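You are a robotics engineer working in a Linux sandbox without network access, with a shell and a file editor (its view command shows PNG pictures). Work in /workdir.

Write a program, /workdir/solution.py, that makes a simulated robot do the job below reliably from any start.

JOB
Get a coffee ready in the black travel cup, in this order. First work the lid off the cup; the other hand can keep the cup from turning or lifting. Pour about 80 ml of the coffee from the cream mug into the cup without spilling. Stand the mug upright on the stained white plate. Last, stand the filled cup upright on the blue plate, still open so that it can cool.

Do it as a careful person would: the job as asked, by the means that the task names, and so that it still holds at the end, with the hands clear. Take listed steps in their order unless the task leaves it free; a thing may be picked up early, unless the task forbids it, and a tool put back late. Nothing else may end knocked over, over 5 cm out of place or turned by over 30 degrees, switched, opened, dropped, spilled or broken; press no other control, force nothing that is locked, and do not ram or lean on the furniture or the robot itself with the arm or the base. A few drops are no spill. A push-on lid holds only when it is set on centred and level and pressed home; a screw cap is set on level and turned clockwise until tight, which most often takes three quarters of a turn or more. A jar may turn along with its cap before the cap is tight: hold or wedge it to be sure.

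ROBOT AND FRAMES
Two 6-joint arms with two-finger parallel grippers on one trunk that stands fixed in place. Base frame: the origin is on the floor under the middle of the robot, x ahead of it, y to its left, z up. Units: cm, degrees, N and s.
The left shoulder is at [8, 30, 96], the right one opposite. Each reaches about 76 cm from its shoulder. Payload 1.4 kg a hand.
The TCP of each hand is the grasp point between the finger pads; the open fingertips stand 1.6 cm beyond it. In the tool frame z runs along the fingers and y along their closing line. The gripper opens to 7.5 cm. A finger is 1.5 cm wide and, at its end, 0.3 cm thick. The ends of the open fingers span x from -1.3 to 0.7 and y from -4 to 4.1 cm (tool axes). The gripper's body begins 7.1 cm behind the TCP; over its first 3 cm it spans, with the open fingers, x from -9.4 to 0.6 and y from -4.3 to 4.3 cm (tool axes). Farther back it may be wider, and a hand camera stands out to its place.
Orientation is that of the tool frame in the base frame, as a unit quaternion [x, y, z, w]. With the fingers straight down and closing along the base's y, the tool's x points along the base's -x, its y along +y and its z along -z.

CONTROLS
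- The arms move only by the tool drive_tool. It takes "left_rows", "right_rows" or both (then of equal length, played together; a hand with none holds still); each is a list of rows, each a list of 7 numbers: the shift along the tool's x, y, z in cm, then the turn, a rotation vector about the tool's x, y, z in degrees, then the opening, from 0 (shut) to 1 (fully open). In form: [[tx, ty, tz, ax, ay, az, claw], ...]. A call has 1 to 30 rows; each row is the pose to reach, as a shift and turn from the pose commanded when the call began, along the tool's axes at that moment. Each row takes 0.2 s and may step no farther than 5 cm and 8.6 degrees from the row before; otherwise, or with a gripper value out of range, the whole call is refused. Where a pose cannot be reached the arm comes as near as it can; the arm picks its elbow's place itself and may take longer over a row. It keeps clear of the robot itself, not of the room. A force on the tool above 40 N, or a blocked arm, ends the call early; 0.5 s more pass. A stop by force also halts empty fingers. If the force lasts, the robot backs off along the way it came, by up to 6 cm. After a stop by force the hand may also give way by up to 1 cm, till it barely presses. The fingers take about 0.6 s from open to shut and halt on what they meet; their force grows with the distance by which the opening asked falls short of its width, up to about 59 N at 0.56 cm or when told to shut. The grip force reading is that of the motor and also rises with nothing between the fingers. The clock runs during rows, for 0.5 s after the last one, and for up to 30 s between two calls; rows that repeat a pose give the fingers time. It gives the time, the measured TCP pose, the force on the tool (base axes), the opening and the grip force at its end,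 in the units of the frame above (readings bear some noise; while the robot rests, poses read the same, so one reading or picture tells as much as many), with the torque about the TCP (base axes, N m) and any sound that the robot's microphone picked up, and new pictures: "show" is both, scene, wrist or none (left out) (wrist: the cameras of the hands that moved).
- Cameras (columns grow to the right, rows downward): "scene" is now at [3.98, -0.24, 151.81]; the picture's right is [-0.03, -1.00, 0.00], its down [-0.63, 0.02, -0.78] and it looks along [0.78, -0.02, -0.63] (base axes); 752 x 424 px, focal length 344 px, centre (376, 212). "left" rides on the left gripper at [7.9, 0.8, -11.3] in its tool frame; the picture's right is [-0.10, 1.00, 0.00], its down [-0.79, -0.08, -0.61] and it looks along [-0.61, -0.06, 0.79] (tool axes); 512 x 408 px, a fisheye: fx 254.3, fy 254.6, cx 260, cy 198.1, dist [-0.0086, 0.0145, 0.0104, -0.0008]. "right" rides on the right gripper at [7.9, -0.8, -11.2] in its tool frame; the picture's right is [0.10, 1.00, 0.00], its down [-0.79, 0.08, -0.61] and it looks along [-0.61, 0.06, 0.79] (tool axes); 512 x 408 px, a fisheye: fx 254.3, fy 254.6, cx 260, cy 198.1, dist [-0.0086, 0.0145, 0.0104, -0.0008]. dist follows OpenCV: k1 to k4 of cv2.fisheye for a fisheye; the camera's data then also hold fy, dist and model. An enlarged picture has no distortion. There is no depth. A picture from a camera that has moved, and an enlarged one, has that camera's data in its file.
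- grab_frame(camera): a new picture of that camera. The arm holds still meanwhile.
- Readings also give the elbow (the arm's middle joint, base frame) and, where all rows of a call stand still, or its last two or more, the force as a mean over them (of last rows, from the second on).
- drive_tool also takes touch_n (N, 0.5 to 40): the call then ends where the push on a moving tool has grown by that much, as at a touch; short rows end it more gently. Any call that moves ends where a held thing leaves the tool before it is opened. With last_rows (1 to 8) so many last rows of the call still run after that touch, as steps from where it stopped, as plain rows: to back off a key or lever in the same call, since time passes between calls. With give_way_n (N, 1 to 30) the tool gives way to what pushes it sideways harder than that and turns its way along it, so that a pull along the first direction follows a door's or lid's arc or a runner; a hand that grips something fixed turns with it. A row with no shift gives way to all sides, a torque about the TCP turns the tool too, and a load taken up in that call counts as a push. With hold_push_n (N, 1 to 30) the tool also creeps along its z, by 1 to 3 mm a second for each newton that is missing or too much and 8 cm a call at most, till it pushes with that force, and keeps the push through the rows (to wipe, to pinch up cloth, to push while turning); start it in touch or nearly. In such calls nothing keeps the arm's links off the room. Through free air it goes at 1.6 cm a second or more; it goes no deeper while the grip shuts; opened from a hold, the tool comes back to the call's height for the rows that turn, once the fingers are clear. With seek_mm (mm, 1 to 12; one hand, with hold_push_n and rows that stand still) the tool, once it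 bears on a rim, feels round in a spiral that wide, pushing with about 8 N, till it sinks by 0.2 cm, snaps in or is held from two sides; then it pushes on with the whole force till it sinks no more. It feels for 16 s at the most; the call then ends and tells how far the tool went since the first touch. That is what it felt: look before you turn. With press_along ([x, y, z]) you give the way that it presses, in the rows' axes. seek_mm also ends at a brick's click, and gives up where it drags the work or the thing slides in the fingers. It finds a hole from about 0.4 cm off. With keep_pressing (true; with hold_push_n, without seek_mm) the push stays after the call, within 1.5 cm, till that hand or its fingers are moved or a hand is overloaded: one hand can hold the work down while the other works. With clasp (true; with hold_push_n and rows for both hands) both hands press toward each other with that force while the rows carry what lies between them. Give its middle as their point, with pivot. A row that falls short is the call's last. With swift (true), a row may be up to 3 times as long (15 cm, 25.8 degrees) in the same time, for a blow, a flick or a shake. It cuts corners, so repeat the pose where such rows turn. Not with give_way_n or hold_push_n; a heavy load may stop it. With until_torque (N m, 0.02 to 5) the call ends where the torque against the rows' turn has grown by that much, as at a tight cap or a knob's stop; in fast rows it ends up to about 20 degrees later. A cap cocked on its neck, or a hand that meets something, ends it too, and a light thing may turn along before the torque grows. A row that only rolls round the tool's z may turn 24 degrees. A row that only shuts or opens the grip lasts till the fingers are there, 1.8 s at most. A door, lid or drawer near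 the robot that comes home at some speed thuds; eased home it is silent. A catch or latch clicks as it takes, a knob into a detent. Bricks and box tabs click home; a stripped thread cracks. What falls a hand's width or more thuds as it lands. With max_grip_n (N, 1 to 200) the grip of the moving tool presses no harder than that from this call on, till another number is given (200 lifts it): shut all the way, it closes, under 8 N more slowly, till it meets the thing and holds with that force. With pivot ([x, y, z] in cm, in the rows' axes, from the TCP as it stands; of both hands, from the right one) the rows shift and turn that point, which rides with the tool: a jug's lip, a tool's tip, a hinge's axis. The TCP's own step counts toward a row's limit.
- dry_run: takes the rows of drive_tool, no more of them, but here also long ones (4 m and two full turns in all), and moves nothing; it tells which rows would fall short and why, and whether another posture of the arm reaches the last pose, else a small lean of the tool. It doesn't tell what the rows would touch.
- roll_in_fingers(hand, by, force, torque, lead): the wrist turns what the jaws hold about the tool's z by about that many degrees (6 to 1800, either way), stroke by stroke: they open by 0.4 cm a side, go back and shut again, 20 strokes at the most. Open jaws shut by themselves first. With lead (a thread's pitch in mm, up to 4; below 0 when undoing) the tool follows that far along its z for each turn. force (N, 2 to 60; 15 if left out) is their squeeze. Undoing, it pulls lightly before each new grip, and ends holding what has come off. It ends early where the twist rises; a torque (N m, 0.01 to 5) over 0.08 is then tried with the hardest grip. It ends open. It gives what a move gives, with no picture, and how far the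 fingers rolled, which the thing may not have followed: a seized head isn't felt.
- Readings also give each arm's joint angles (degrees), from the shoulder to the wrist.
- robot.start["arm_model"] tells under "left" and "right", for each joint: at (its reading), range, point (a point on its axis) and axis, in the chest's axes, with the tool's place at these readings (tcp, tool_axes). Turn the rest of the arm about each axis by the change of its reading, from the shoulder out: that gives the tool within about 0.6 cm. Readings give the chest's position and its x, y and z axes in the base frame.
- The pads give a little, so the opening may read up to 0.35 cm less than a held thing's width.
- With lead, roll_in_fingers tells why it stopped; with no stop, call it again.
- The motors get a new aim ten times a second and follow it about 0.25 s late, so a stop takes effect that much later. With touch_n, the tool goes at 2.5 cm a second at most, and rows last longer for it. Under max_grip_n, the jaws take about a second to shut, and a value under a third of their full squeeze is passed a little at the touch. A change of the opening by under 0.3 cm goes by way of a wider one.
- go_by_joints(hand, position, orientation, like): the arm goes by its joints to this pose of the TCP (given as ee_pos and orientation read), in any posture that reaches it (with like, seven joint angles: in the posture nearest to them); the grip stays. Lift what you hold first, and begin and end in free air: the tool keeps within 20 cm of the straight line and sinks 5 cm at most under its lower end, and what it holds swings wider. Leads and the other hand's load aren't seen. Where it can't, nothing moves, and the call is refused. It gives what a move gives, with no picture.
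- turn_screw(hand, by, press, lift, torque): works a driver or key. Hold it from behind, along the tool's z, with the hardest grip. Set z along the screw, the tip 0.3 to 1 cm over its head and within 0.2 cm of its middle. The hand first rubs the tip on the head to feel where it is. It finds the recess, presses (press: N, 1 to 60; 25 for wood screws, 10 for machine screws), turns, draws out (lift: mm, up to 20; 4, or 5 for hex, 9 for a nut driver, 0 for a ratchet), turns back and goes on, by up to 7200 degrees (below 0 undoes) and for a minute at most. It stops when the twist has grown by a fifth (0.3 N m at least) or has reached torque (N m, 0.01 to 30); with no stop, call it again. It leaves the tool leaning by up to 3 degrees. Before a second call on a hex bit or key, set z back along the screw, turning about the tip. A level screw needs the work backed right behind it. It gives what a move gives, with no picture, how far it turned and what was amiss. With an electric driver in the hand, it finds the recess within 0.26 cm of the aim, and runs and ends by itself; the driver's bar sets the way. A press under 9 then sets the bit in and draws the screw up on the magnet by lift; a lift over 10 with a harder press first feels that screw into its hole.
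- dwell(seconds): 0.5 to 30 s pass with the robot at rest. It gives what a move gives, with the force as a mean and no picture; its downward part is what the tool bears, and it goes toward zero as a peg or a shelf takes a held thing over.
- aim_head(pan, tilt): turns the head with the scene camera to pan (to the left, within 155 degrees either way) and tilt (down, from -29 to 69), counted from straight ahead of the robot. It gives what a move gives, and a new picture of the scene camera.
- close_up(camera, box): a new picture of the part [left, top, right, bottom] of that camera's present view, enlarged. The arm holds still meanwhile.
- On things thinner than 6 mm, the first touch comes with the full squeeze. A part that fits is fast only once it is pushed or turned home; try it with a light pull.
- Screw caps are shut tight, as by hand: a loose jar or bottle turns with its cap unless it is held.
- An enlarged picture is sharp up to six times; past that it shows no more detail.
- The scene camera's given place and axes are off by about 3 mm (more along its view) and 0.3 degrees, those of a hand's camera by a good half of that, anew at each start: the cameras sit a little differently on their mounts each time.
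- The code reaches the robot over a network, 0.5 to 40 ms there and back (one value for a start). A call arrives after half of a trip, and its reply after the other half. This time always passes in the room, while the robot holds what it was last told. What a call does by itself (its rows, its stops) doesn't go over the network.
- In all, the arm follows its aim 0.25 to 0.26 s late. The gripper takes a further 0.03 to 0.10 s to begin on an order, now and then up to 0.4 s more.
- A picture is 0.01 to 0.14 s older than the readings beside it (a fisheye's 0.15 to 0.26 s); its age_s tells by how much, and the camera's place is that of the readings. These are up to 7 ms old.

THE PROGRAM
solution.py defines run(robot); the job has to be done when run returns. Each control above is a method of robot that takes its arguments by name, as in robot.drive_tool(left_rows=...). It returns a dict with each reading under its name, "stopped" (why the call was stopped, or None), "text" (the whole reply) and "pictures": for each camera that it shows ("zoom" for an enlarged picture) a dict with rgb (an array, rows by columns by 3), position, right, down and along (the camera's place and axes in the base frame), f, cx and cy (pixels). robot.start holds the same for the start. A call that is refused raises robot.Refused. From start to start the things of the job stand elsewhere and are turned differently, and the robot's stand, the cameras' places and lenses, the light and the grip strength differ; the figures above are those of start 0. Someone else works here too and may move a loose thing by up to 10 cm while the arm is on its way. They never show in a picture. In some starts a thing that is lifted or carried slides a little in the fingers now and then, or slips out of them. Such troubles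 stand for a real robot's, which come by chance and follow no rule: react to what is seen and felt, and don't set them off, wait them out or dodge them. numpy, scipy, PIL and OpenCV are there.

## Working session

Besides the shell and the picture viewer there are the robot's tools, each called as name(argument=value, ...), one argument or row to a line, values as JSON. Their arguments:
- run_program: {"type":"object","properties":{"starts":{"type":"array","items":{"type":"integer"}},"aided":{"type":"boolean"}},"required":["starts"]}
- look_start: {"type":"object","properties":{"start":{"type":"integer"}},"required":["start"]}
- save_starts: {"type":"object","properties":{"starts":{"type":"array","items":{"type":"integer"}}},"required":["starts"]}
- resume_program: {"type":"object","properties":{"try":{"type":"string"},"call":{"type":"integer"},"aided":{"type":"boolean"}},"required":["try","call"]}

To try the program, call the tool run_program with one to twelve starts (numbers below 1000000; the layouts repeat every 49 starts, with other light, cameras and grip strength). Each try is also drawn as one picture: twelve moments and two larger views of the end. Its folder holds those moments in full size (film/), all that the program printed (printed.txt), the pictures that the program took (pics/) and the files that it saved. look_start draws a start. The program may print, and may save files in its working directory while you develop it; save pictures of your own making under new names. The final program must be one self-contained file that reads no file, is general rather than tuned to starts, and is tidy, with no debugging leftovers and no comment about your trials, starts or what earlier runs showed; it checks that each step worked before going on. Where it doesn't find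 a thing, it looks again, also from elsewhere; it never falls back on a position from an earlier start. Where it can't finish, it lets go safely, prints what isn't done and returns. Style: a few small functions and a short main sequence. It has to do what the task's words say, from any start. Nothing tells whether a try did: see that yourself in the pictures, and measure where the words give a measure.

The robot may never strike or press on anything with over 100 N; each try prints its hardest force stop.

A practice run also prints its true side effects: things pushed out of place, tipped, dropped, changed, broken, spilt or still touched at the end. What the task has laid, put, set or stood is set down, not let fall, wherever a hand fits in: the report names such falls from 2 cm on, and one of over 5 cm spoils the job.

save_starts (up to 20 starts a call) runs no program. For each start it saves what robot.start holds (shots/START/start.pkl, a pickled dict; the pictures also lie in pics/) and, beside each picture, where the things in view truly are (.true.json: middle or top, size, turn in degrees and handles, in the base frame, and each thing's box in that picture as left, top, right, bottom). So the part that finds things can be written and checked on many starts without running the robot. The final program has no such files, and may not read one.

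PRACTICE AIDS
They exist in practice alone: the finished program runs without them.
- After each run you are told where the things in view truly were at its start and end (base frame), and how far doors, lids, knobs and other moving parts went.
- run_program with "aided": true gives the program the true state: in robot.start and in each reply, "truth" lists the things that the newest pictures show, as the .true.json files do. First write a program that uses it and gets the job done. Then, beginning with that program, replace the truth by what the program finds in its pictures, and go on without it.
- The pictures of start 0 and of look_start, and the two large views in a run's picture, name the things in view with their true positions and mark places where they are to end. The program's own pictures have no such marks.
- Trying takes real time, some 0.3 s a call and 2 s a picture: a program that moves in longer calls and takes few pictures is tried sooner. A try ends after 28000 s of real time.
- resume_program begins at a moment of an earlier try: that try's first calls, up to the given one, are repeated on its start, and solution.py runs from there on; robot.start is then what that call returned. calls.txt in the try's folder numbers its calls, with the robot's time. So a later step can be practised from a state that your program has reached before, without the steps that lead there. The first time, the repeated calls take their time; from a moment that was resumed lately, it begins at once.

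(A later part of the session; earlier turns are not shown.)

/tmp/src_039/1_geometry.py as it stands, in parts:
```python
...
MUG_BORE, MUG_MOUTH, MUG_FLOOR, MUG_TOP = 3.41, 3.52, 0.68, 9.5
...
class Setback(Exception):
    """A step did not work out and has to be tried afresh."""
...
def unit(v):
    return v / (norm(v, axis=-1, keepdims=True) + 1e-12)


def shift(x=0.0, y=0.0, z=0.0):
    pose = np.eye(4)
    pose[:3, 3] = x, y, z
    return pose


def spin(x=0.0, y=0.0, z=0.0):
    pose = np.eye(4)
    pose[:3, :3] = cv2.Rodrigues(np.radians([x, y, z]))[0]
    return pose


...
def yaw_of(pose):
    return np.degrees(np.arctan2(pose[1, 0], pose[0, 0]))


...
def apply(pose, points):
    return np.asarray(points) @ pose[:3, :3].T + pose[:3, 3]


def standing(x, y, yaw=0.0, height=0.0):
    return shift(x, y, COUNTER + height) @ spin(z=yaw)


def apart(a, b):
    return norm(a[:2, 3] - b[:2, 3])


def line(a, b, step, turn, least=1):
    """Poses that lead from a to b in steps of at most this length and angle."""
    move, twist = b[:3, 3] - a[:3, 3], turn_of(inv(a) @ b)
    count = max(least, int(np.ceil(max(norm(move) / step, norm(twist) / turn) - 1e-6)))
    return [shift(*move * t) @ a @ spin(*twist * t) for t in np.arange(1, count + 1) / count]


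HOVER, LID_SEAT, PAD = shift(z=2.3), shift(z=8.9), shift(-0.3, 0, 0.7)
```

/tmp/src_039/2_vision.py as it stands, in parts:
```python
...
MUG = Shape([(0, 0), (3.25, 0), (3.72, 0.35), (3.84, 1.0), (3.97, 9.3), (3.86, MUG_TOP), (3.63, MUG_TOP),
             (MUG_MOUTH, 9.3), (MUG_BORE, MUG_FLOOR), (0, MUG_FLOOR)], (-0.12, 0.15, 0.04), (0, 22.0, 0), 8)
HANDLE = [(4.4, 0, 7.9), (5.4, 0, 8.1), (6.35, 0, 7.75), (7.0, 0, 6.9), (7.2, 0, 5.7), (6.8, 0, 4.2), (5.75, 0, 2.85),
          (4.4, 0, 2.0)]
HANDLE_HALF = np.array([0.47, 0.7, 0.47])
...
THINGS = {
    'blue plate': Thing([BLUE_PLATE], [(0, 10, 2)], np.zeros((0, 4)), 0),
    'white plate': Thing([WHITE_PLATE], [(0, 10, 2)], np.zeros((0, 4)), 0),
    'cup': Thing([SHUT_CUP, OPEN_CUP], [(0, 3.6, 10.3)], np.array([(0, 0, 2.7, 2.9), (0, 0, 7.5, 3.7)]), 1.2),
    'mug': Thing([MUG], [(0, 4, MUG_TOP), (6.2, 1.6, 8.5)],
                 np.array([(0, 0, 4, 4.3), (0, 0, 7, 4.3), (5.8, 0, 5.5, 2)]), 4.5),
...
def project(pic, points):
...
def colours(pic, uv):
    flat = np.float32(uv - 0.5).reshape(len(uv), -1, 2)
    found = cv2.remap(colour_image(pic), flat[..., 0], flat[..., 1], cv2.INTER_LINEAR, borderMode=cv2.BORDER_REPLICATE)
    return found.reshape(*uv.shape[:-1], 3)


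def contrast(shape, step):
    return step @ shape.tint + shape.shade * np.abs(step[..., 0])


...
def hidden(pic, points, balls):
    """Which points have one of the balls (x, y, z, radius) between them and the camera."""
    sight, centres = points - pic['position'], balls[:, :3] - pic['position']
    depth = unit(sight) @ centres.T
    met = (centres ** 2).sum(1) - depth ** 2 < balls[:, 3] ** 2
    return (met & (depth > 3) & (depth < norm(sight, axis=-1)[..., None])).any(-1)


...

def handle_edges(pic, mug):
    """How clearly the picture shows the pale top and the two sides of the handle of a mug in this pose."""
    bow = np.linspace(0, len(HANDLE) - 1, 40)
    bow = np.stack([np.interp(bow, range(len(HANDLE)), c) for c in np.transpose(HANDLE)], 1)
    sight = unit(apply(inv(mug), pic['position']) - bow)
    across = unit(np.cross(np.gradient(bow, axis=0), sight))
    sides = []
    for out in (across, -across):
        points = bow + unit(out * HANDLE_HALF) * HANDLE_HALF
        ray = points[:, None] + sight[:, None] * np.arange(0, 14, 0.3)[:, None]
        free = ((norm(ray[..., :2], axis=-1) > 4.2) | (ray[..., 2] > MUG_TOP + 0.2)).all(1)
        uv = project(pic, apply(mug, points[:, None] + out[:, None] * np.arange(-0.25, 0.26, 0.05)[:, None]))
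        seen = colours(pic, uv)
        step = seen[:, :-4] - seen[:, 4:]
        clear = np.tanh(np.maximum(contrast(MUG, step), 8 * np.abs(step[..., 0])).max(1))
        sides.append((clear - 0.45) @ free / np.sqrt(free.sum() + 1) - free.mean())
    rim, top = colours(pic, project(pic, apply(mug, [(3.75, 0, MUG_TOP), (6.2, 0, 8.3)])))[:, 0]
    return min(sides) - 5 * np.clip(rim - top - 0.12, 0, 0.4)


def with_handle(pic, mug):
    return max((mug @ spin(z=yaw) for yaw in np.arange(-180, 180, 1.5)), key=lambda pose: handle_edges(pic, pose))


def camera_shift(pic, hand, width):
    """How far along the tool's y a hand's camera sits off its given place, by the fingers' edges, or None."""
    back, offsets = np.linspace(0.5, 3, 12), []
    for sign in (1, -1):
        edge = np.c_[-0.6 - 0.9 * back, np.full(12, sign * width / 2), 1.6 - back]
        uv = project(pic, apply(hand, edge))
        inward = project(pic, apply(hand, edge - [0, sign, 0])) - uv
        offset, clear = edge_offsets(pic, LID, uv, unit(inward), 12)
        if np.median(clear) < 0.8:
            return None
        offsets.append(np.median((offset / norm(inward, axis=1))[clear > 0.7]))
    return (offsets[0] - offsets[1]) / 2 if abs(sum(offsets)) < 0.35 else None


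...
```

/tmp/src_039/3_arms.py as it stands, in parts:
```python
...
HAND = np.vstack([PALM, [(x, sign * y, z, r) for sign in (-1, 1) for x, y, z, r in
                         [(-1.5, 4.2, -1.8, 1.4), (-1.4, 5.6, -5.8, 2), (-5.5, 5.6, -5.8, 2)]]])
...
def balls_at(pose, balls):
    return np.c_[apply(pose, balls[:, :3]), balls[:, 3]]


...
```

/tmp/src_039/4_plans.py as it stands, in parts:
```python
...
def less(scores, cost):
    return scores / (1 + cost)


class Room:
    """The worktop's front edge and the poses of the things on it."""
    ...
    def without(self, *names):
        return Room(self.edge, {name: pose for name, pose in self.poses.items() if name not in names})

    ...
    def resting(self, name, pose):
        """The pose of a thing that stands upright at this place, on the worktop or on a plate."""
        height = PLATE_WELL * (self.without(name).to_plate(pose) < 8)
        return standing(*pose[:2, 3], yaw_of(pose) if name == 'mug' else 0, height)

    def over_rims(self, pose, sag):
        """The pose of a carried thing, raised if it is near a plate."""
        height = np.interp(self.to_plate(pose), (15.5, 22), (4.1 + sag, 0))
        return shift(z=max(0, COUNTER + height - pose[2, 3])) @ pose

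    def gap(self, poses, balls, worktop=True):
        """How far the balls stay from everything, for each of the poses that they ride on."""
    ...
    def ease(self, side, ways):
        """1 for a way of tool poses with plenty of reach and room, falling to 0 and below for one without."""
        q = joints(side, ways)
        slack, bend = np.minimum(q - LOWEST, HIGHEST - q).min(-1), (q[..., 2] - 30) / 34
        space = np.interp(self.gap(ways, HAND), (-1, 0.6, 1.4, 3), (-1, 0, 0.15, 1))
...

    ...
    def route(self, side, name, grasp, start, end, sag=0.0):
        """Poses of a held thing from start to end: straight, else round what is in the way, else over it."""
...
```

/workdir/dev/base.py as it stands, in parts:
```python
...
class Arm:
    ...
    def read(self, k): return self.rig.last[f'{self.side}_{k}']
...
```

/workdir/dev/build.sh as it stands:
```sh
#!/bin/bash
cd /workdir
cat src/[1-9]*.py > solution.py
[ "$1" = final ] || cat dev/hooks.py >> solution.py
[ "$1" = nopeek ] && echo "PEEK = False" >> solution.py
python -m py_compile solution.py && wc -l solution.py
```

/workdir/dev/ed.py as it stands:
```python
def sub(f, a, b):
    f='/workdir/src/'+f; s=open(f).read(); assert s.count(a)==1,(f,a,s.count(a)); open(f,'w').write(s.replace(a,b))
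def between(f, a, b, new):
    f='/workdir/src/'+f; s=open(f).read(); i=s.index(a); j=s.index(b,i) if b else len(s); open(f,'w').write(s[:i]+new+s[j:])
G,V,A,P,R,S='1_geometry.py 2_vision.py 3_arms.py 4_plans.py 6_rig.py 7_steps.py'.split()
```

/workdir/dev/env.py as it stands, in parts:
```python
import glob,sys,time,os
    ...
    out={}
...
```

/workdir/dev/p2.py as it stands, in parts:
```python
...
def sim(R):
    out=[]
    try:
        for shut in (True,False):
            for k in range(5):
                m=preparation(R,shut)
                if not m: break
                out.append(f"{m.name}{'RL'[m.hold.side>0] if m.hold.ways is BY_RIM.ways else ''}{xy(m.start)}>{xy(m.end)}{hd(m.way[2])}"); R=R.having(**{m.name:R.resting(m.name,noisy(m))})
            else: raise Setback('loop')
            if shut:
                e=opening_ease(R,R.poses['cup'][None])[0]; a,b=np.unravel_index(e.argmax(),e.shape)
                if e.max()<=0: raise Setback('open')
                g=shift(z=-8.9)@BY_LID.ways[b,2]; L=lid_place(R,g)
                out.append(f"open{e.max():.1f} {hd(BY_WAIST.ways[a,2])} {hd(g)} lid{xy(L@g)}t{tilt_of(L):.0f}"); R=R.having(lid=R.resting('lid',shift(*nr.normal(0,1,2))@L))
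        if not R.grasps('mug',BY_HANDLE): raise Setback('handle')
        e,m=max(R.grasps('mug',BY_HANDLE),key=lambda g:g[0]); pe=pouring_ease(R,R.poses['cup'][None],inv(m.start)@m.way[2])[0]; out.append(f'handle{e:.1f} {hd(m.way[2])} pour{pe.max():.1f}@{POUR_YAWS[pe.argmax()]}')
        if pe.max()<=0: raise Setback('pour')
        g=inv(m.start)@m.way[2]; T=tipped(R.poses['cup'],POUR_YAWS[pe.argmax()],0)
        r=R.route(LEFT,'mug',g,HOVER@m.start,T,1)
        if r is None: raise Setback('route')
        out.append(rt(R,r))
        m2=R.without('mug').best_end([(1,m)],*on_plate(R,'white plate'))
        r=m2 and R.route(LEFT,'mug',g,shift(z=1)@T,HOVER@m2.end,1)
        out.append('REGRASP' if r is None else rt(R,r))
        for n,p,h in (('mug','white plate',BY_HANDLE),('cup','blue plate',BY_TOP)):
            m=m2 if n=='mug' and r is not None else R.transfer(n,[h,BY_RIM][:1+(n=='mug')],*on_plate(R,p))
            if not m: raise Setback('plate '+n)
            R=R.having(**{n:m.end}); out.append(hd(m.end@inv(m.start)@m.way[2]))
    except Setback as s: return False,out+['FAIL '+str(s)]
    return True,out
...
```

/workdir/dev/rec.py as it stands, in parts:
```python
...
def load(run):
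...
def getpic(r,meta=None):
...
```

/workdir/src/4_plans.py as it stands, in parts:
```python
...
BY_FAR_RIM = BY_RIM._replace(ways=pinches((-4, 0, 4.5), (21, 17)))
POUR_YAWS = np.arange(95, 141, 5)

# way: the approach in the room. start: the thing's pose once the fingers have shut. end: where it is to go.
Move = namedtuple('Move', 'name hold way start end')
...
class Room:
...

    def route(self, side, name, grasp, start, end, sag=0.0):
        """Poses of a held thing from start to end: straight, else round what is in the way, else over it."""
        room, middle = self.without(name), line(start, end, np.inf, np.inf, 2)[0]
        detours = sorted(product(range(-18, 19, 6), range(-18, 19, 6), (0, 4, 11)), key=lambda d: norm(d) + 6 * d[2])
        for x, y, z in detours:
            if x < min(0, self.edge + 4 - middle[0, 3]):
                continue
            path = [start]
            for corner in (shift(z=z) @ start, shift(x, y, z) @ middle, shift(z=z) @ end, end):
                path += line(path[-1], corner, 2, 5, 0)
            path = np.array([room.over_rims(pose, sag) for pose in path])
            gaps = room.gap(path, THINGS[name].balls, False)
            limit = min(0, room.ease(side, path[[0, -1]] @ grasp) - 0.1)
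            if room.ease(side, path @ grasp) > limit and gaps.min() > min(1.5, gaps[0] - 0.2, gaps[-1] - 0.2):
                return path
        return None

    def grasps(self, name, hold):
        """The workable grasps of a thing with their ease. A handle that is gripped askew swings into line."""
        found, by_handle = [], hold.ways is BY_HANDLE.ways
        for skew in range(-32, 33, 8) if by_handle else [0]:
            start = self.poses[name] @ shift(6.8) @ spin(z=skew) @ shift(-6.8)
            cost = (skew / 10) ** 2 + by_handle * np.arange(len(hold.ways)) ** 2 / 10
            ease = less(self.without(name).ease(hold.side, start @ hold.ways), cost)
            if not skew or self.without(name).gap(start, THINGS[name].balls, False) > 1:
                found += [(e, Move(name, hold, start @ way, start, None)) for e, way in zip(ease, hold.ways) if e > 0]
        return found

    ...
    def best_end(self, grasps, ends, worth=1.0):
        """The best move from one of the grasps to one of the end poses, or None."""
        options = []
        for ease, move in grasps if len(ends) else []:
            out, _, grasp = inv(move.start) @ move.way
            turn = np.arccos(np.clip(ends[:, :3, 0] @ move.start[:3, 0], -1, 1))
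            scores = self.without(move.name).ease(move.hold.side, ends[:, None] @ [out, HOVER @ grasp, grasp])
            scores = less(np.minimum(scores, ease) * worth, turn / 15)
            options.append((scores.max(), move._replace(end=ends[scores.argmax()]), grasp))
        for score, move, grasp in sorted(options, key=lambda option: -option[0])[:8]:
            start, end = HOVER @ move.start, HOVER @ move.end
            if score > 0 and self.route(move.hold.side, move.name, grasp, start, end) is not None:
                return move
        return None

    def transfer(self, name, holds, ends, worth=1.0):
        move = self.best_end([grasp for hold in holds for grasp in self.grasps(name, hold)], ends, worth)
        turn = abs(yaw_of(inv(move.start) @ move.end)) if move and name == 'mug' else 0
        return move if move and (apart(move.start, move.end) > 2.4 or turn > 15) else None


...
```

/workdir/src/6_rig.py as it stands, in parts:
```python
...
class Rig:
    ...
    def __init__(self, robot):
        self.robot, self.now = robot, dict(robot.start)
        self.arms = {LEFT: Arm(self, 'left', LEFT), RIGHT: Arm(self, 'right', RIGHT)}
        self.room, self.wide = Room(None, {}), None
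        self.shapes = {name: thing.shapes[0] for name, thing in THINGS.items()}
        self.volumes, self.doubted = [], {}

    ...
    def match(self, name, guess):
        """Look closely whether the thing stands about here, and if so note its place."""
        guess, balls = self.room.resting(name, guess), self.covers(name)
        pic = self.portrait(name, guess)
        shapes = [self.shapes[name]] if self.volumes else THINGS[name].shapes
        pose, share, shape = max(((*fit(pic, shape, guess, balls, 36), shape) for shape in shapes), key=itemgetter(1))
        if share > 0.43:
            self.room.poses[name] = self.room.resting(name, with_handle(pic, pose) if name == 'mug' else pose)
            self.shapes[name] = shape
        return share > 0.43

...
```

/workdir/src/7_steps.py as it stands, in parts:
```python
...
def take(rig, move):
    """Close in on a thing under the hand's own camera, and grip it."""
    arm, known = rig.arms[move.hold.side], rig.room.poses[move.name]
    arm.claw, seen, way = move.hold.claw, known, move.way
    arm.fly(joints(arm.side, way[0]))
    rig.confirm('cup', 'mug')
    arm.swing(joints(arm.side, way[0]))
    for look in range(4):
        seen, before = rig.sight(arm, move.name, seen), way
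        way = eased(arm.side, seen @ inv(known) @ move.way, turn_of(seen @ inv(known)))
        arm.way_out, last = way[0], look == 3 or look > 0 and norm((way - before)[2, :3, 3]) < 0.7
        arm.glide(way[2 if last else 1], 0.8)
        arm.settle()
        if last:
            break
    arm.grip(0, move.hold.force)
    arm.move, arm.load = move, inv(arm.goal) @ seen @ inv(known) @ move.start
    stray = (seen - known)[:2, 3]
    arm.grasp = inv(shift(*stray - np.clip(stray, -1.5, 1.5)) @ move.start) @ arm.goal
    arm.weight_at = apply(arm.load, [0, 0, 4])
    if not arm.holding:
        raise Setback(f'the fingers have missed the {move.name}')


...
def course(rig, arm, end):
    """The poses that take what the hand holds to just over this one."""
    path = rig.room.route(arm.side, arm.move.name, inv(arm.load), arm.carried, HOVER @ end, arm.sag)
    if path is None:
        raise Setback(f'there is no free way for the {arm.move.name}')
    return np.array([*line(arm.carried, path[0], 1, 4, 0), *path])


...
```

```bash
cd /workdir && cat > dev/hd.py <<'E'
exec(open('/workdir/dev/rec.py').read())
import re
out=[]
for d in sorted(glob.glob('/workdir/runs/0*_start*')):
    run=os.path.basename(d)
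    if run[:3] not in ('025','028','029','037','038','034','039') or not os.path.exists(d+'/rec.pkl'): continue
    R=load(run); C={c['n']:c for c in R if c['kind']=='call'}; log=open(d+'/log.txt').read(); last=None
    for m in re.finditer(r'\[(\d+)\]  match mug \([^;]*;(\S+?)\)',log):
        n=int(m[1]); r=[r for r in R if r['kind']=='refine' and r['n']==n][-1]; P=r['result'][0]
        t=[t for t in C[n]['truth'] or [] if t['name']=='mug']
        if t and t[0]['tilt']>3: continue
        yaw=t[0]['yaw'] if t else 156 if (run,n)==('039_start31',11) else float(m[2])
        if last is not None and apart(last,P)<0.7: continue
        last=P; pic=getpic(r); cup=C[n]['room'].get('cup')
        out.append(dict(run=run,n=n,pic=pic,P=P@spin(z=-yaw_of(P)),yaw=yaw,sure=bool(t),balls=balls_at(cup,THINGS['cup'].balls) if cup is not None else np.zeros((0,4))))
pickle.dump(out,open('/tmp/hd.pkl','wb')); print(len(out))
E
python dev/hd.py; cat > dev/hd2.py <<'E'
exec(open('/workdir/dev/env.py').read())
import pickle
D=pickle.load(open('/tmp/hd.pkl','rb')); Y=np.arange(-180,180,1.5)
def parts(pic, mug, balls):
    bow = np.linspace(0, len(HANDLE) - 1, 40)
    bow = np.stack([np.interp(bow, range(len(HANDLE)), c) for c in np.transpose(HANDLE)], 1)
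    sight = unit(apply(inv(mug), pic['position']) - bow)
    across = unit(np.cross(np.gradient(bow, axis=0), sight))
    sides = []
    for out in (across, -across):
        points = bow + unit(out * HANDLE_HALF) * HANDLE_HALF
        ray = points[:, None] + sight[:, None] * np.arange(0, 14, 0.3)[:, None]
        free = ((norm(ray[..., :2], axis=-1) > 4.2) | (ray[..., 2] > MUG_TOP + 0.2)).all(1)
        back = points[:, None] - sight[:, None] * np.arange(0, 14, 0.3)[:, None]
        front = ((norm(back[..., :2], axis=-1) < 3.8) & (back[..., 2] > 0)).any(1)
        uv = project(pic, apply(mug, points[:, None] + out[:, None] * np.arange(-0.25, 0.26, 0.05)[:, None]))
        seen = colours(pic, uv)
        step = seen[:, :-4] - seen[:, 4:]
        sides.append([np.maximum(contrast(MUG, step), 8 * np.abs(step[..., 0])).max(1), free, hidden(pic,apply(mug,points),balls), front])
    rim, top = colours(pic, project(pic, apply(mug, [(3.75, 0, MUG_TOP), (6.2, 0, 8.3)])))[:, 0]
    return np.float32(sides), rim-top
out=[]
for d in D:
    r=[parts(d['pic'],d['P']@spin(z=y),d['balls']) for y in Y]; d['pic'].pop('colours')
    out.append((d['run'],d['n'],d['yaw'],np.array([x[0] for x in r]),np.array([x[1] for x in r])))
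pickle.dump(out,open('/tmp/hd2.pkl','wb'))
E
time python dev/hd2.py
```

```text
192
real	0m37.210s
user	0m36.611s
sys	0m0.756s
```

```bash
cd /workdir && cat > /tmp/t.py <<'E'
import pickle,numpy as np
D=pickle.load(open('/tmp/hd2.pkl','rb')); Y=np.arange(-180,180,1.5)
wrap=lambda a:(a+180)%360-180
def ev(tag,hid=0,gain=1,w=0,base=0.45,pen=1,show=0):
    M=[]
    for run,n,yaw,S,dark in D:
        c,free,h,front=[S[:,:,k] for k in range(4)]
        free=free*(1-h*hid); c=np.tanh(c*(1+(gain-1)*front))
        s=((c-base)*free).sum(-1)/np.sqrt(free.sum(-1)+1)-pen*free.mean(-1)
        s=(1-w)*s.min(1)+w*s.max(1)-5*np.clip(dark-0.12,0,0.4); e=abs(wrap(Y-yaw))
        M.append((s[e<8].max()-s[e>20].max(),run[:3]+'/'+run[9:],n,yaw,s[e<8].max(),Y[e>20][s[e>20].argmax()],e[s.argmax()]))
    M.sort(); print(tag,np.round([m[0] for m in M[:10]],1),'err>8:',sum(m[-1]>8 for m in M))
    for m in M[:show]: print('   ',*[round(float(x),1) if not isinstance(x,str) else x for x in m])
ev('now',show=6); ev('hid',1)
for g in (1.5,2,3): ev(f'gain{g}',1,g)
for w in (0.2,0.35,0.5): ev(f'w{w}',1,1,w); ev(f'w{w} g1.6',1,1.6,w); ev(f'w{w} nohid',0,1,w)
ev('pen0',1,1,0,0.45,0); ev('b.35',1,1,0,0.35,1)
E
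python /tmp/t.py
```

```text
now [-0.6 -0.   0.   0.   0.1  0.1  0.1  0.2  0.4  0.4] err>8: 2
    -0.6 039/31 11.0 156.0 -0.6 -12.0 168.0
    -0.0 037/3 230.0 150.0 0.3 -171.0 39.0
    0.0 034/22 11.0 8.0 0.0 28.5 0.5
    0.0 034/27 11.0 61.0 0.0 -3.0 0.5
    0.1 039/36 207.0 -171.0 0.1 37.5 0.0
    0.1 037/20 195.0 -172.0 0.1 66.0 2.0
hid [-0.2 -0.   0.   0.   0.1  0.1  0.1  0.2  0.4  0.4] err>8: 2
gain1.5 [-0.2  0.   0.   0.   0.1  0.3  0.3  0.4  0.5  0.5] err>8: 2
gain2 [-0.4 -0.4 -0.4 -0.2  0.   0.1  0.2  0.2  0.2  0.3] err>8: 6
gain3 [-1.2 -1.1 -1.  -0.8 -0.5 -0.4 -0.3 -0.3 -0.2 -0.1] err>8: 23
w0.2 [-0.1 -0.   0.   0.2  0.2  0.3  0.3  0.3  0.5  0.5] err>8: 2
w0.2 g1.6 [-0.1 -0.   0.1  0.1  0.1  0.2  0.4  0.5  0.5  0.5] err>8: 3
w0.2 nohid [-0.4 -0.1 -0.   0.2  0.2  0.3  0.3  0.3  0.5  0.5] err>8: 3
w0.35 [-0.2 -0.1  0.1  0.2  0.2  0.3  0.5  0.5  0.5  0.5] err>8: 2
w0.35 g1.6 [-0.2 -0.1  0.1  0.1  0.2  0.2  0.5  0.6  0.6  0.6] err>8: 4
w0.35 nohid [-0.2 -0.2 -0.1  0.2  0.2  0.3  0.5  0.5  0.5  0.5] err>8: 3
w0.5 [-0.4 -0.1  0.1  0.3  0.3  0.4  0.4  0.4  0.5  0.5] err>8: 5
w0.5 g1.6 [-0.4 -0.1  0.2  0.2  0.2  0.4  0.5  0.6  0.7  0.7] err>8: 6
w0.5 nohid [-0.4 -0.1  0.1  0.1  0.3  0.4  0.4  0.4  0.5  0.5] err>8: 5
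pen0 [-0.6 -0.6 -0.1 -0.   0.1  0.3  0.3  0.3  0.4  0.5] err>8: 4
b.35 [-0.2 -0.1 -0.   0.   0.3  0.3  0.4  0.4  0.4  0.5] err>8: 3
```

```bash
cd /workdir && cat > /tmp/t2.py <<'E'
exec(open('/workdir/dev/env.py').read())
import pickle
D=pickle.load(open('/tmp/hd.pkl','rb')); ims=[]
for key in [('039_start31',11),('037_start3',230),('039_start36',207),('037_start20',195)]:
    d=[d for d in D if (d['run'],d['n'])==key][0]; pic=d['pic']; mug=d['P']@spin(z=d['yaw'])
    c=project(pic,apply(mug,[4,0,5.5])).astype(int); a=c-110
    im=cv2.resize(pic['rgb'][a[1]:a[1]+220,a[0]:a[0]+220,::-1],None,fx=1.5,fy=1.5,interpolation=cv2.INTER_CUBIC); im2=im.copy()
    bow = np.linspace(0, len(HANDLE) - 1, 40)
    bow = np.stack([np.interp(bow, range(len(HANDLE)), c) for c in np.transpose(HANDLE)], 1)
    sight = unit(apply(inv(mug), pic['position']) - bow); across = unit(np.cross(np.gradient(bow, axis=0), sight))
    for out in (across,-across):
        for p in project(pic,apply(mug,bow + unit(out * HANDLE_HALF) * HANDLE_HALF)): cv2.circle(im2,tuple(np.int32((p-a)*1.5)),1,(0,0,255),-1)
    ims.append(np.vstack([im,im2]))
cv2.imwrite('/workdir/pics/m.png',np.hstack(ims))
E
python /tmp/t2.py
```

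```text
(no output)
```

View /workdir/pics/m.png

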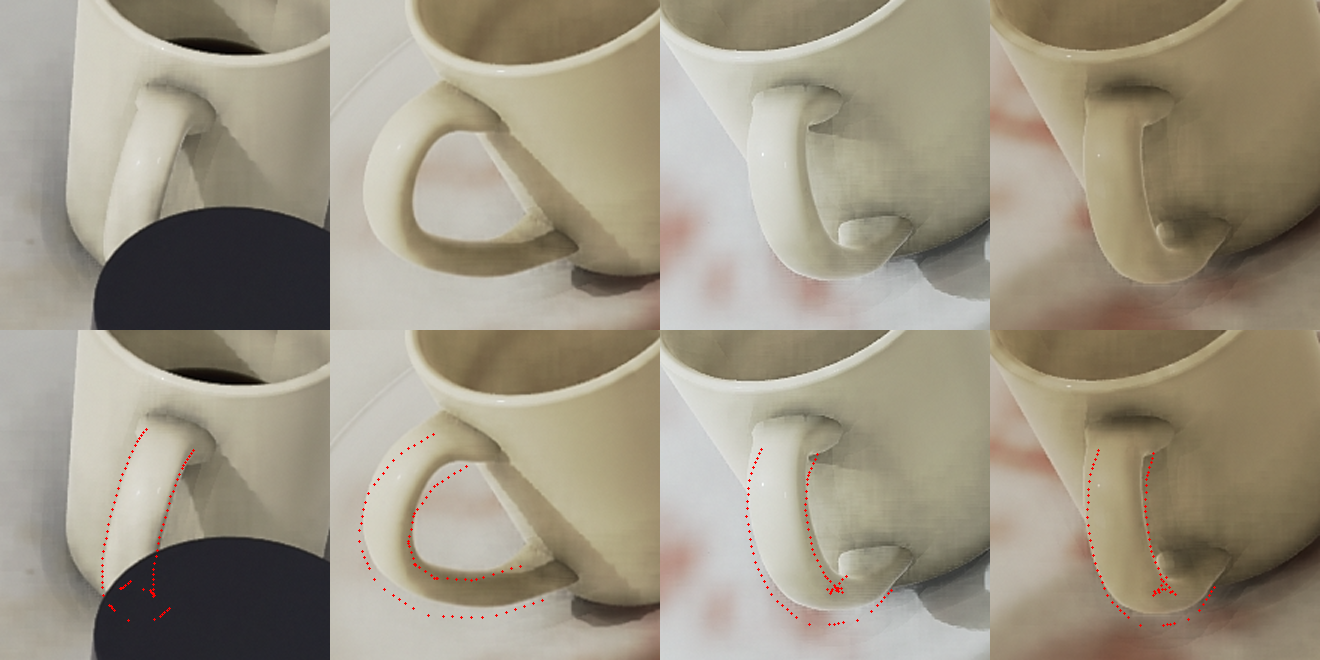

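```bash
cd /workdir && cat > /tmp/t2.py <<'E'
exec(open('/workdir/dev/env.py').read())
import pickle
D=pickle.load(open('/tmp/hd.pkl','rb')); Y=np.arange(-180,180,1.5); out=[]
for d in D:
    pts=np.array([apply(d['P']@spin(z=y),[(3.75,0,MUG_TOP),(6.2,0,8.3),(4,0,8.65)]) for y in Y]); out.append(colours(d['pic'],project(d['pic'],pts))); d['pic'].pop('colours')
pickle.dump(out,open('/tmp/hd3.pkl','wb'))
E
python /tmp/t2.py; cat > /tmp/t.py <<'E'
import pickle,numpy as np
D=pickle.load(open('/tmp/hd2.pkl','rb')); E=pickle.load(open('/tmp/hd3.pkl','rb')); Y=np.arange(-180,180,1.5)
wrap=lambda a:(a+180)%360-180
def ev(tag,hid=0,w=0,k=0,ky=0,show=0):
    M=[]
    for (run,n,yaw,S,dark),col in zip(D,E):
        c,free,h,front=[S[:,:,k] for k in range(4)]; rim,top,crease=col[:,0],col[:,1],col[:,2]
        free=free*(1-h*hid); c=np.tanh(c)
        s=((c-0.45)*free).sum(-1)/np.sqrt(free.sum(-1)+1)-free.mean(-1)
        s=(1-w)*s.min(1)+w*s.max(1)-5*np.clip(dark-0.12,0,0.4); e=abs(wrap(Y-yaw))
        yellow=np.clip(top[:,1]/0.08,0,1)
        s=s+k*yellow*np.clip((top[:,0]-crease[:,0])/0.15,0,1)+ky*yellow
        M.append((s[e<8].max()-s[e>20].max(),run[:3]+'/'+run[9:],n,yaw,s[e<8].max(),Y[e>20][s[e>20].argmax()],e[s.argmax()]))
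    M.sort(); print(tag,np.round([m[0] for m in M[:10]],1),'err>8:',sum(m[-1]>8 for m in M),'>4',sum(m[-1]>4 for m in M))
    for m in M[:show]: print('   ',*[round(float(x),1) if not isinstance(x,str) else x for x in m])
ev('now')
for hid in (0,1):
  for k in (0.5,1,1.5,2,3): ev(f'hid{hid} k{k}',hid,0,k)
ev('w.2 k1.5',0,0.2,1.5); ev('k1.5',0,0,1.5,show=4); ev('ky1',0,0,0,1)
E
python /tmp/t.py
```

```text
now [-0.6 -0.   0.   0.   0.1  0.1  0.1  0.2  0.4  0.4] err>8: 2 >4 3
hid0 k0.5 [-0.4 -0.1 -0.   0.   0.   0.2  0.3  0.4  0.5  0.5] err>8: 3 >4 4
hid0 k1 [-0.2 -0.2 -0.2  0.1  0.1  0.3  0.4  0.4  0.4  0.6] err>8: 4 >4 8
hid0 k1.5 [-0.3 -0.1  0.1  0.1  0.3  0.4  0.5  0.5  0.6  0.6] err>8: 4 >4 16
hid0 k2 [-0.4  0.1  0.1  0.1  0.3  0.5  0.6  0.6  0.7  0.7] err>8: 6 >4 32
hid0 k3 [-0.6 -0.   0.2  0.2  0.3  0.4  0.4  0.5  0.5  0.6] err>8: 15 >4 65
hid1 k0.5 [-0.1 -0.   0.   0.   0.1  0.2  0.3  0.4  0.5  0.5] err>8: 2 >4 3
hid1 k1 [-0.2 -0.2  0.1  0.1  0.3  0.3  0.4  0.4  0.4  0.6] err>8: 3 >4 7
hid1 k1.5 [-0.3 -0.1  0.1  0.3  0.4  0.5  0.5  0.6  0.6  0.7] err>8: 4 >4 16
hid1 k2 [-0.4  0.1  0.1  0.1  0.3  0.5  0.6  0.7  0.7  0.8] err>8: 6 >4 32
hid1 k3 [-0.6 -0.   0.2  0.2  0.3  0.4  0.4  0.5  0.5  0.6] err>8: 15 >4 65
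w.2 k1.5 [-0.4 -0.1 -0.   0.2  0.4  0.5  0.6  0.6  0.6  0.7] err>8: 7 >4 17
k1.5 [-0.3 -0.1  0.1  0.1  0.3  0.4  0.5  0.5  0.6  0.6] err>8: 4 >4 16
    -0.3 034/22 11.0 8.0 0.0 28.5 20.5
    -0.1 039/33 41.0 173.0 1.2 48.0 125.0
    0.1 034/27 11.0 61.0 0.7 3.0 3.5
    0.1 039/31 11.0 156.0 0.1 -12.0 6.0
ky1 [-0.9 -0.4 -0.3 -0.2 -0.2 -0.2 -0.2 -0.1 -0.1 -0.1] err>8: 12 >4 14
```

```bash
cd /workdir && cat > /tmp/t.py <<'E'
import pickle,numpy as np
D=pickle.load(open('/tmp/hd2.pkl','rb')); Y=np.arange(-180,180,1.5)
wrap=lambda a:(a+180)%360-180
def ev(tag,hid=1,w=0,gain=1,penf=1,show=3,bonus=0):
    M=[]
    for (run,n,yaw,S,dark) in D:
        c,free,h,front=[S[:,:,k] for k in range(4)]
        free=free*(1-h*hid); c=np.tanh(c*(1+(gain-1)*front))
        s=((c-0.45)*free).sum(-1)/np.sqrt(free.sum(-1)+1)-(free*(1-front*(1-penf))).mean(-1)
        ww=w*((front*free).sum(-1)/(free.sum(-1)+1)).min(1)
        s=(1-ww)*s.min(1)+ww*s.max(1)-5*np.clip(dark-0.12,0,0.4); e=abs(wrap(Y-yaw))
        M.append((s[e<12].max()-s[e>30].max(),run[:3]+'/'+run[9:],n,yaw,Y[e>30][s[e>30].argmax()],e[s.argmax()]))
    M.sort(); print(tag,'err>8:',sum(m[-1]>8 for m in M),'>4',sum(m[-1]>4 for m in M),*[f'|{m[0]:.1f} {m[1]}:{m[2]} {m[3]:.0f}>{m[4]:.0f}' for m in M[:6]])
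ev('hid')
for penf in (0.5,0,-0.5): ev(f'penf{penf}',penf=penf)
for w in (0.25,0.5,0.75): ev(f'w{w}',w=w)
ev('w.5 nohid',hid=0,w=.5);ev('w.5 g1.3',w=.5,gain=1.3);ev('g1.3',gain=1.3);ev('g1.5',gain=1.5); ev('g1.5 nohid',gain=1.5,hid=0)
E
python /tmp/t.py
```

```text
hid err>8: 2 >4 3 |-0.2 039/31:11 156>-12 |-0.0 037/3:230 150>-171 |0.0 034/27:11 61>-3 |0.1 039/36:207 -171>38 |0.1 037/20:195 -172>66 |0.1 039/33:41 173>48
penf0.5 err>8: 1 >4 2 |-0.3 037/3:230 150>-170 |0.0 029/18:11 20>-136 |0.0 034/27:11 61>-3 |0.1 037/18:11 20>-138 |0.1 039/36:207 -171>-111 |0.3 039/31:11 156>-12
penf0 err>8: 5 >4 6 |-0.8 037/3:230 150>-170 |-0.4 037/18:11 20>-141 |-0.4 029/18:11 20>-141 |-0.2 039/36:207 -171>-111 |-0.1 034/27:11 61>-135 |0.0 034/22:11 8>-135
penf-0.5 err>8: 17 >4 18 |-1.0 037/3:230 150>-166 |-0.9 037/18:11 20>-141 |-0.9 029/18:11 20>-141 |-0.6 034/27:11 61>-135 |-0.5 039/36:207 -171>-111 |-0.4 034/22:11 8>-136
w0.25 err>8: 1 >4 2 |-0.1 037/3:230 150>-172 |0.0 034/27:11 61>-3 |0.0 039/31:11 156>-12 |0.2 039/36:207 -171>38 |0.2 039/33:41 173>48 |0.3 037/20:195 -172>66
w0.5 err>8: 2 >4 3 |-0.1 037/3:230 150>-172 |0.0 034/27:11 61>-3 |0.2 039/36:207 -171>38 |0.2 039/31:11 156>-12 |0.3 039/33:41 173>48 |0.3 029/18:11 20>-136
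w0.75 err>8: 6 >4 7 |-0.3 037/3:230 150>-165 |0.0 034/27:11 61>-3 |0.3 037/18:11 20>-141 |0.3 029/18:11 20>-140 |0.3 039/36:207 -171>38 |0.4 039/33:41 173>48
w.5 nohid err>8: 3 >4 4 |-0.1 037/3:230 150>-172 |-0.0 039/31:11 156>-12 |0.0 034/27:11 61>-3 |0.2 039/36:207 -171>38 |0.3 039/33:41 173>48 |0.3 029/18:11 20>-136
w.5 g1.3 err>8: 4 >4 5 |-0.3 037/3:230 150>-165 |0.0 034/27:11 61>-3 |0.1 037/18:11 20>-141 |0.1 029/18:11 20>-140 |0.3 039/36:207 -171>-111 |0.5 034/28:165 137>-178
g1.3 err>8: 1 >4 2 |-0.2 037/3:230 150>-171 |0.0 034/27:11 61>-3 |0.2 029/18:11 20>-136 |0.2 037/18:11 20>-136 |0.2 039/36:207 -171>38 |0.4 039/31:11 156>-12
g1.5 err>8: 2 >4 3 |-0.2 037/3:230 150>-171 |0.0 034/27:11 61>-3 |0.0 029/18:11 20>-136 |0.1 037/18:11 20>-138 |0.3 039/36:207 -171>-111 |0.5 034/28:165 137>-178
g1.5 nohid err>8: 2 >4 3 |-0.2 037/3:230 150>-171 |0.0 034/27:11 61>-3 |0.0 029/18:11 20>-136 |0.1 037/18:11 20>-138 |0.2 039/31:11 156>-12 |0.3 039/36:207 -171>-111
```

```bash
cd /workdir && cat > /tmp/e.py <<'E'
exec(open('dev/ed.py').read())
sub(V,"def handle_edges(pic, mug):","def handle_edges(pic, mug, balls):")
sub(V,'''> MUG_TOP + 0.2)).all(1)
''','''> MUG_TOP + 0.2)).all(1)
        free &= ~hidden(pic, apply(mug, points), balls)
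''')
sub(V,"8 * np.abs(step[..., 0])).max(1))","10 * np.abs(step[..., 0])).max(1))")
between(V,"def with_handle","def camera_shift",'''def with_handle(pic, mug, balls):
    poses = [mug @ spin(z=yaw) for yaw in np.arange(-180, 180, 1.5)]
    return max(poses, key=lambda pose: handle_edges(pic, pose, balls))


''')
sub(R,'''            self.room.poses[name] = self.room.resting(name, with_handle(pic, pose) if name == 'mug' else pose)
            self.shapes[name] = shape
''','''            pose = with_handle(pic, pose, balls) if name == 'mug' else pose
            self.room.poses[name], self.shapes[name] = self.room.resting(name, pose), shape
''')
E
python /tmp/e.py; cat > /tmp/t.py <<'E'
exec(open('/workdir/dev/env.py').read())
import pickle
D=pickle.load(open('/tmp/hd.pkl','rb')); Y=np.arange(-180,180,1.5); src=open('/workdir/src/2_vision.py').read(); src=src[src.index('def handle_edges'):src.index('def with_handle')]
for g in (10,11.5):
    exec(src.replace('10 * np.abs',f'{g} * np.abs')); M=[]
    for d in D:
        s=np.array([handle_edges(d['pic'],d['P']@spin(z=y),d['balls']) for y in Y]); d['pic'].pop('colours'); e=abs(wrap(Y-d['yaw']))
        M.append((s[e<12].max()-s[e>30].max(),d['run'][:3]+'/'+d['run'][9:],d['n'],d['yaw'],Y[e>30][s[e>30].argmax()],e[s.argmax()]))
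    M.sort(); print(g,'err>8:',sum(m[-1]>8 for m in M),'>4',sum(m[-1]>4 for m in M),*[f'|{m[0]:.1f} {m[1]}:{m[2]} {m[3]:.0f}>{m[4]:.0f}' for m in M[:8]])
E
python /tmp/t.py
```

```text
10 err>8: 0 >4 0 |0.0 037/3:230 150>-171 |0.2 029/18:11 20>-136 |0.2 037/18:11 20>-135 |0.2 039/36:207 -171>38 |0.2 034/27:11 61>-3 |0.3 039/31:11 156>-12 |0.3 039/33:41 173>48 |0.4 037/20:195 -172>66
11.5 err>8: 0 >4 0 |0.0 037/18:11 20>-135 |0.0 029/18:11 20>-136 |0.1 037/3:230 150>-171 |0.2 039/36:207 -171>-104 |0.3 034/27:11 61>-3 |0.5 039/33:41 173>48 |0.5 039/31:11 156>-12 |0.6 039/34:11 168>4
```

```bash
cd /workdir && cat > /tmp/t.py <<'E'
exec(open('/workdir/dev/rec.py').read())
np.set_printoptions(precision=1,suppress=True,linewidth=220)
C={c['n']:c for c in load('039_start31') if c['kind']=='call'}
a,b=C[25]['arms']['right'],C[28]['arms']['right']; room=Room(C[25]['edge'],C[25]['room']); t=time.time()
path=room.route(-1,'mug',inv(a['load']),a['goal']@inv(a['grasp']),HOVER@standing(59,-4,-40),0.5)
if isinstance(path,tuple): print(path[0]); path=path[1]
print(time.time()-t,path[::3,:3,3].T); print(room.gap(path@inv(a['load']),HAND)); print(room.gap(path@a['grasp'],HAND))
E
python /tmp/t.py; cat > /tmp/e.py <<'E'
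exec(open('dev/ed.py').read())
between(P,"    def route","    def grasps",'''    def route(self, side, name, grasp, start, end, sag=0.0):
        """The least risky poses of a held thing from start to end, or None, and their risk.

        A detour adds a little to the risk; more is added by height and by the hand's passing close to anything.
        """
        room, middle, best = self.without(name), line(start, end, np.inf, np.inf, 2)[0], (np.inf, None)
        for risk, x, y, z in DETOURS:
            if risk >= best[0] or x < min(0, self.edge + 4 - middle[0, 3]):
                continue
            path = [start]
            for corner in (shift(z=z) @ start, shift(x, y, z) @ middle, shift(z=z) @ end, end):
                path += line(path[-1], corner, 2, 5, 0)
            path = np.array([room.over_rims(pose, sag) for pose in path])
            gaps = room.gap(path, THINGS[name].balls, False)
            limit = min(0, room.ease(side, path[[0, -1]] @ grasp) - 0.1)
            if room.ease(side, path @ grasp) > limit and gaps.min() > min(1.5, gaps[0] - 0.2, gaps[-1] - 0.2):
                best = min(best, (risk + 15 * np.exp(-room.gap(path @ grasp, HAND).min()), path), key=itemgetter(0))
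        return best

''')
sub(P,'''POUR_YAWS = np.arange(95, 141, 5)
''','''POUR_YAWS = np.arange(95, 141, 5)
DETOURS = sorted((np.hypot(x, y) / 6 + z, x, y, z) for x, y, z in product(*[range(-18, 19, 6)] * 2, (0, 4, 11)))
''')
between(P,"        for score, move, grasp in sorted(options","    def transfer",'''        best = 0, None
        for score, move, grasp in sorted(options, key=itemgetter(0), reverse=True)[:8]:
            if score > 1.25 * best[0]:
                risk, _ = self.route(move.hold.side, move.name, grasp, HOVER @ move.start, HOVER @ move.end)
                best = max(best, (less(score, risk / 5), move), key=itemgetter(0))
        return best[1]

''')
sub(S,"    path = rig.room.route(","    _, path = rig.room.route(")
between(V,"def with_handle","def camera_shift",'''def with_handle(pic, mug, balls, misses):
    """The mug's pose, turned to where its handle shows. Poses in which the fingers have missed it count for less."""
    def score(pose):
        doubt = sum(apart(pose @ shift(7), miss @ shift(7)) < 2.5 for miss in misses)
        return handle_edges(pic, pose, balls) - 0.6 * doubt

    return max((mug @ spin(z=yaw) for yaw in np.arange(-180, 180, 1.5)), key=score)


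''')
sub(R,"with_handle(pic, pose, balls)","with_handle(pic, pose, balls, self.misses)")
sub(R,"self.volumes, self.doubted = [], {}","self.volumes, self.misses, self.doubted = [], [], {}")
sub(S,'''    if not arm.holding:
        raise Setback(f'the fingers have missed''','''    if not arm.holding:
        rig.misses += [known] * (move.name == 'mug')
        raise Setback(f'the fingers have missed''')
E
python /tmp/e.py; python /tmp/t.py; sed -i "s/R.route(LEFT,'mug',g,HOVER@m.start,T,1)/R.route(LEFT,'mug',g,HOVER@m.start,T,1)[1]/; s/HOVER@m2.end,1)/HOVER@m2.end,1)[1]/" dev/p2.py; timeout 500 python dev/p2.py | cut -c1-210
```

```text
0.04142570495605469 [[ 64.   61.1  58.3  55.5  56.4  57.2  58.1  59. ]
 [-11.9 -16.6 -21.2 -25.9 -20.5 -15.   -9.5  -4. ]
 [ 93.7  93.7  94.1  96.   93.9  93.7  93.7  94.2]]
[3.7 3.5 2.8 2.3 2.2 2.2 2.8 4.4 5.6 6.4 5.2 3.7 2.1 1.9 1.9 1.9 2.5 1.7 1.4 1.3 1.6 2.6]
[3.6 4.7 4.7 4.4 4.3 4.3 4.8 6.2 7.1 7.7 6.9 5.9 4.6 4.3 4.3 4.4 3.6 2.7 2.1 2.1 2.6 3.8]
5.115659331703467
0.07766485214233398 [[ 64.   63.1  60.7  59. ]
 [-11.9 -10.6  -6.6  -4. ]
 [ 93.7  97.7  97.7  95.7]]
[3.7 4.9 5.9 4.2 3.2 2.9 2.9 3.3 4.6 3.3 2.6]
[3.6 4.7 6.2 4.9 4.4 4.3 4.4 4.9 6.1 4.7 3.8]
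0 mugL(57,5,62)>(57,14,125)h-58/d35 cup(61,-12,0)>(57,-10,0)h0/d40 open0.6 h84/d38 h-70/d20 lid(59,53,170)t16 handle1.0 h-52/d38 pour0.8@115 [z2.3 lid38] [z5.1 lid18] h-40/d38 h-10/d30 2.5
1 mugL(53,7,81)>(52,11,155)h-69/d40 cup(62,-15,0)>(48,-10,0)h-10/d40 open1.0 h88/d46 h-70/d25 lid(44,2,170)t16 handle1.0 h-23/d38 pour1.0@95 [z2.3 lid12] [z5.1 lid12] h-20/d38 h-30/d40 2.6
2 mugL(37,20,36)>(37,20,125)h-64/d50 cup(60,-2,0)>(47,-2,0)h10/d35 open1.0 h98/d46 h-90/d25 lid(37,5,130)t16 handle1.0 h-55/d38 pour1.0@105 [z2.3 lid13] [z5.1 lid17] h-30/d38 h-20/d40 2.6
3 mugL(50,9,-129)>(54,14,-175)h21/d45 cup(64,-13,0)>(50,-6,0)h0/d35 open0.9 h94/d46 h-70/d25 lid(42,3,150)t16 handle1.0 h13/d38 pour1.0@100 [z2.3 lid14] [z5.1 lid14] h10/d38 h-30/d40 2.5
4 mugL(49,8,-5)>(42,17,110)h-85/d35 cup(56,-8,0)>(44,-2,0)h-20/d40 open1.0 h102/d46 h-55/d30 lid(42,-18,150)t8 handle1.0 h-53/d38 pour1.0@105 [z2.6 lid27] [z5.1 lid27] h-50/d38 h-20/d40 2.0
5 mugL(57,13,-148)>(52,11,155)h12/d40 open1.0 h100/d46 h-60/d25 lid(42,9,170)t8 handle0.9 h-38/d38 pour1.0@105 [z2.3 lid10] [z5.1 lid10] h-40/d38 h-20/d40 0.5
6 cup(63,6,0)>(42,0,0)h30/d20 mugL(47,14,-136)>(48,17,-175)h-6/d50 open0.7 h100/d46 h-70/d25 lid(42,56,150)t16 handle1.0 h4/d38 pour1.0@105 [z2.3 lid40] [z5.1 lid19] h0/d38 h-20/d40 1.2
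7 mug(73,1,-176)>(64,8,-175)h4/d27 open0.9 h80/d46 h-80/d15 lid(52,47,150)t16 handle1.0 h5/d38 pour0.6@105 [z2.3 lid40] [z5.1 lid18] h-0/d38 h0/d25 0.9
8 cup(61,3,0)>(42,-6,0)h40/d25 open0.9 h102/d46 h-60/d35 lid(44,50,150)t16 handle1.0 h-15/d38 pour1.0@100 [z2.3 lid41] [z5.1 lid19] h-20/d38 h-30/d40 0.8
9 mugL(41,9,72)>(52,14,155)h-88/d45 cup(60,1,0)>(44,2,0)h10/d30 open1.0 h104/d46 h-70/d25 lid(42,51,150)t16 handle1.0 h-25/d38 pour1.0@110 [z2.3 lid38] [z5.1 lid18] h-30/d38 h-20/d40 2.3
10 mugL(58,5,-94)>(52,8,-175)h16/d30 open0.9 h96/d46 h-60/d25 lid(42,-21,150)t8 handle1.0 h7/d38 pour1.0@95 [z3.2 lid25] [z5.1 lid25] h10/d38 h-30/d40 0.5
11 mugL(42,12,-70)>(46,14,-175)h30/d35 cup(61,8,0)>(42,-2,0)h50/d20 open0.8 h100/d46 h-55/d25 lid(42,-16,130)t16 handle1.0 h7/d38 pour1.0@105 [z2.5 lid26] [z5.1 lid26] h10/d38 h-20/d40 1.5
12 mugL(67,12,65)>(52,20,140)h-35/d25 open0.4 h96/d42 h-65/d25 lid(54,57,170)t16 handle1.0 h-43/d38 pour1.0@110 [z2.3 lid36] [z5.1 lid19] h-40/d38 h0/d40 1.6
13 mugL(51,14,-138)>(48,23,-175)h-8/d50 cup(48,-1,0)>(42,6,0)h0/d40 open1.0 h108/d46 h-70/d25 lid(56,10,170)t32 handle1.0 h7/d38 pour1.0@115 [z2.9 lid12] [z5.1 lid12] h10/d38 h-10/d40 2.2
14 cup(60,-9,0)>(57,-10,0)h0/d40 open0.6 h82/d46 h-70/d20 lid(57,48,150)t16 handle0.3 h-21/d34 pour0.8@115 [z2.3 lid45] [z5.1 lid18] h-20/d34 h-20/d35 1.2
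15 mugL(41,6,-36)>(37,0,-160)h24/d30 cup(59,0,0)>(53,-4,20)h30/d35 open0.6 h90/d46 h-85/d25 lid(37,-15,170)t16 handle0.6 h19/d43 pour1.0@105 [z2.8 lid16] [z5.1 lid33] h20/d43 h-10/d40 2.9
16 cup(53,-15,0)>(42,-9,0)h-30/d40 open0.9 h92/d46 h-65/d35 lid(56,17,170)t16 handle1.0 h-6/d38 pour1.0@95 [z2.3 lid15] [z5.1 lid8] h-10/d38 h-30/d40 1.3
17 mugL(43,13,67)>(52,14,155)h-83/d35 cup(56,4,0)>(44,2,0)h60/d25 open1.0 h104/d46 h-65/d25 lid(44,50,150)t16 handle1.0 h-20/d38 pour1.0@110 [z2.3 lid35] [z5.1 lid18] h-20/d38 h-20/d40 2.4
18 mugL(54,11,20)>(52,17,125)h-80/d25 cup(54,-2,0)>(52,-9,0)h-10/d40 open1.0 h88/d46 h-70/d25 lid(54,51,150)t16 handle1.0 h-61/d38 pour0.9@105 [z2.4 lid34] [z5.1 lid18] h-40/d38 h0/d20 2.9
19 mugL(48,3,-111)>(52,14,155)h29/d30 cup(60,-3,0)>(44,2,0)h10/d35 open1.0 h104/d46 h-65/d25 lid(56,51,-170)t24 handle1.0 h-21/d38 pour1.0@110 [z2.3 lid36] [z5.1 lid18] h-20/d38 h-20/d40 2.4
```

```bash
cd /workdir; dev/build.sh nopeek && rm -rf /tmp/src_041 && cp -r src /tmp/src_041
```

```text
1418 solution.py
```

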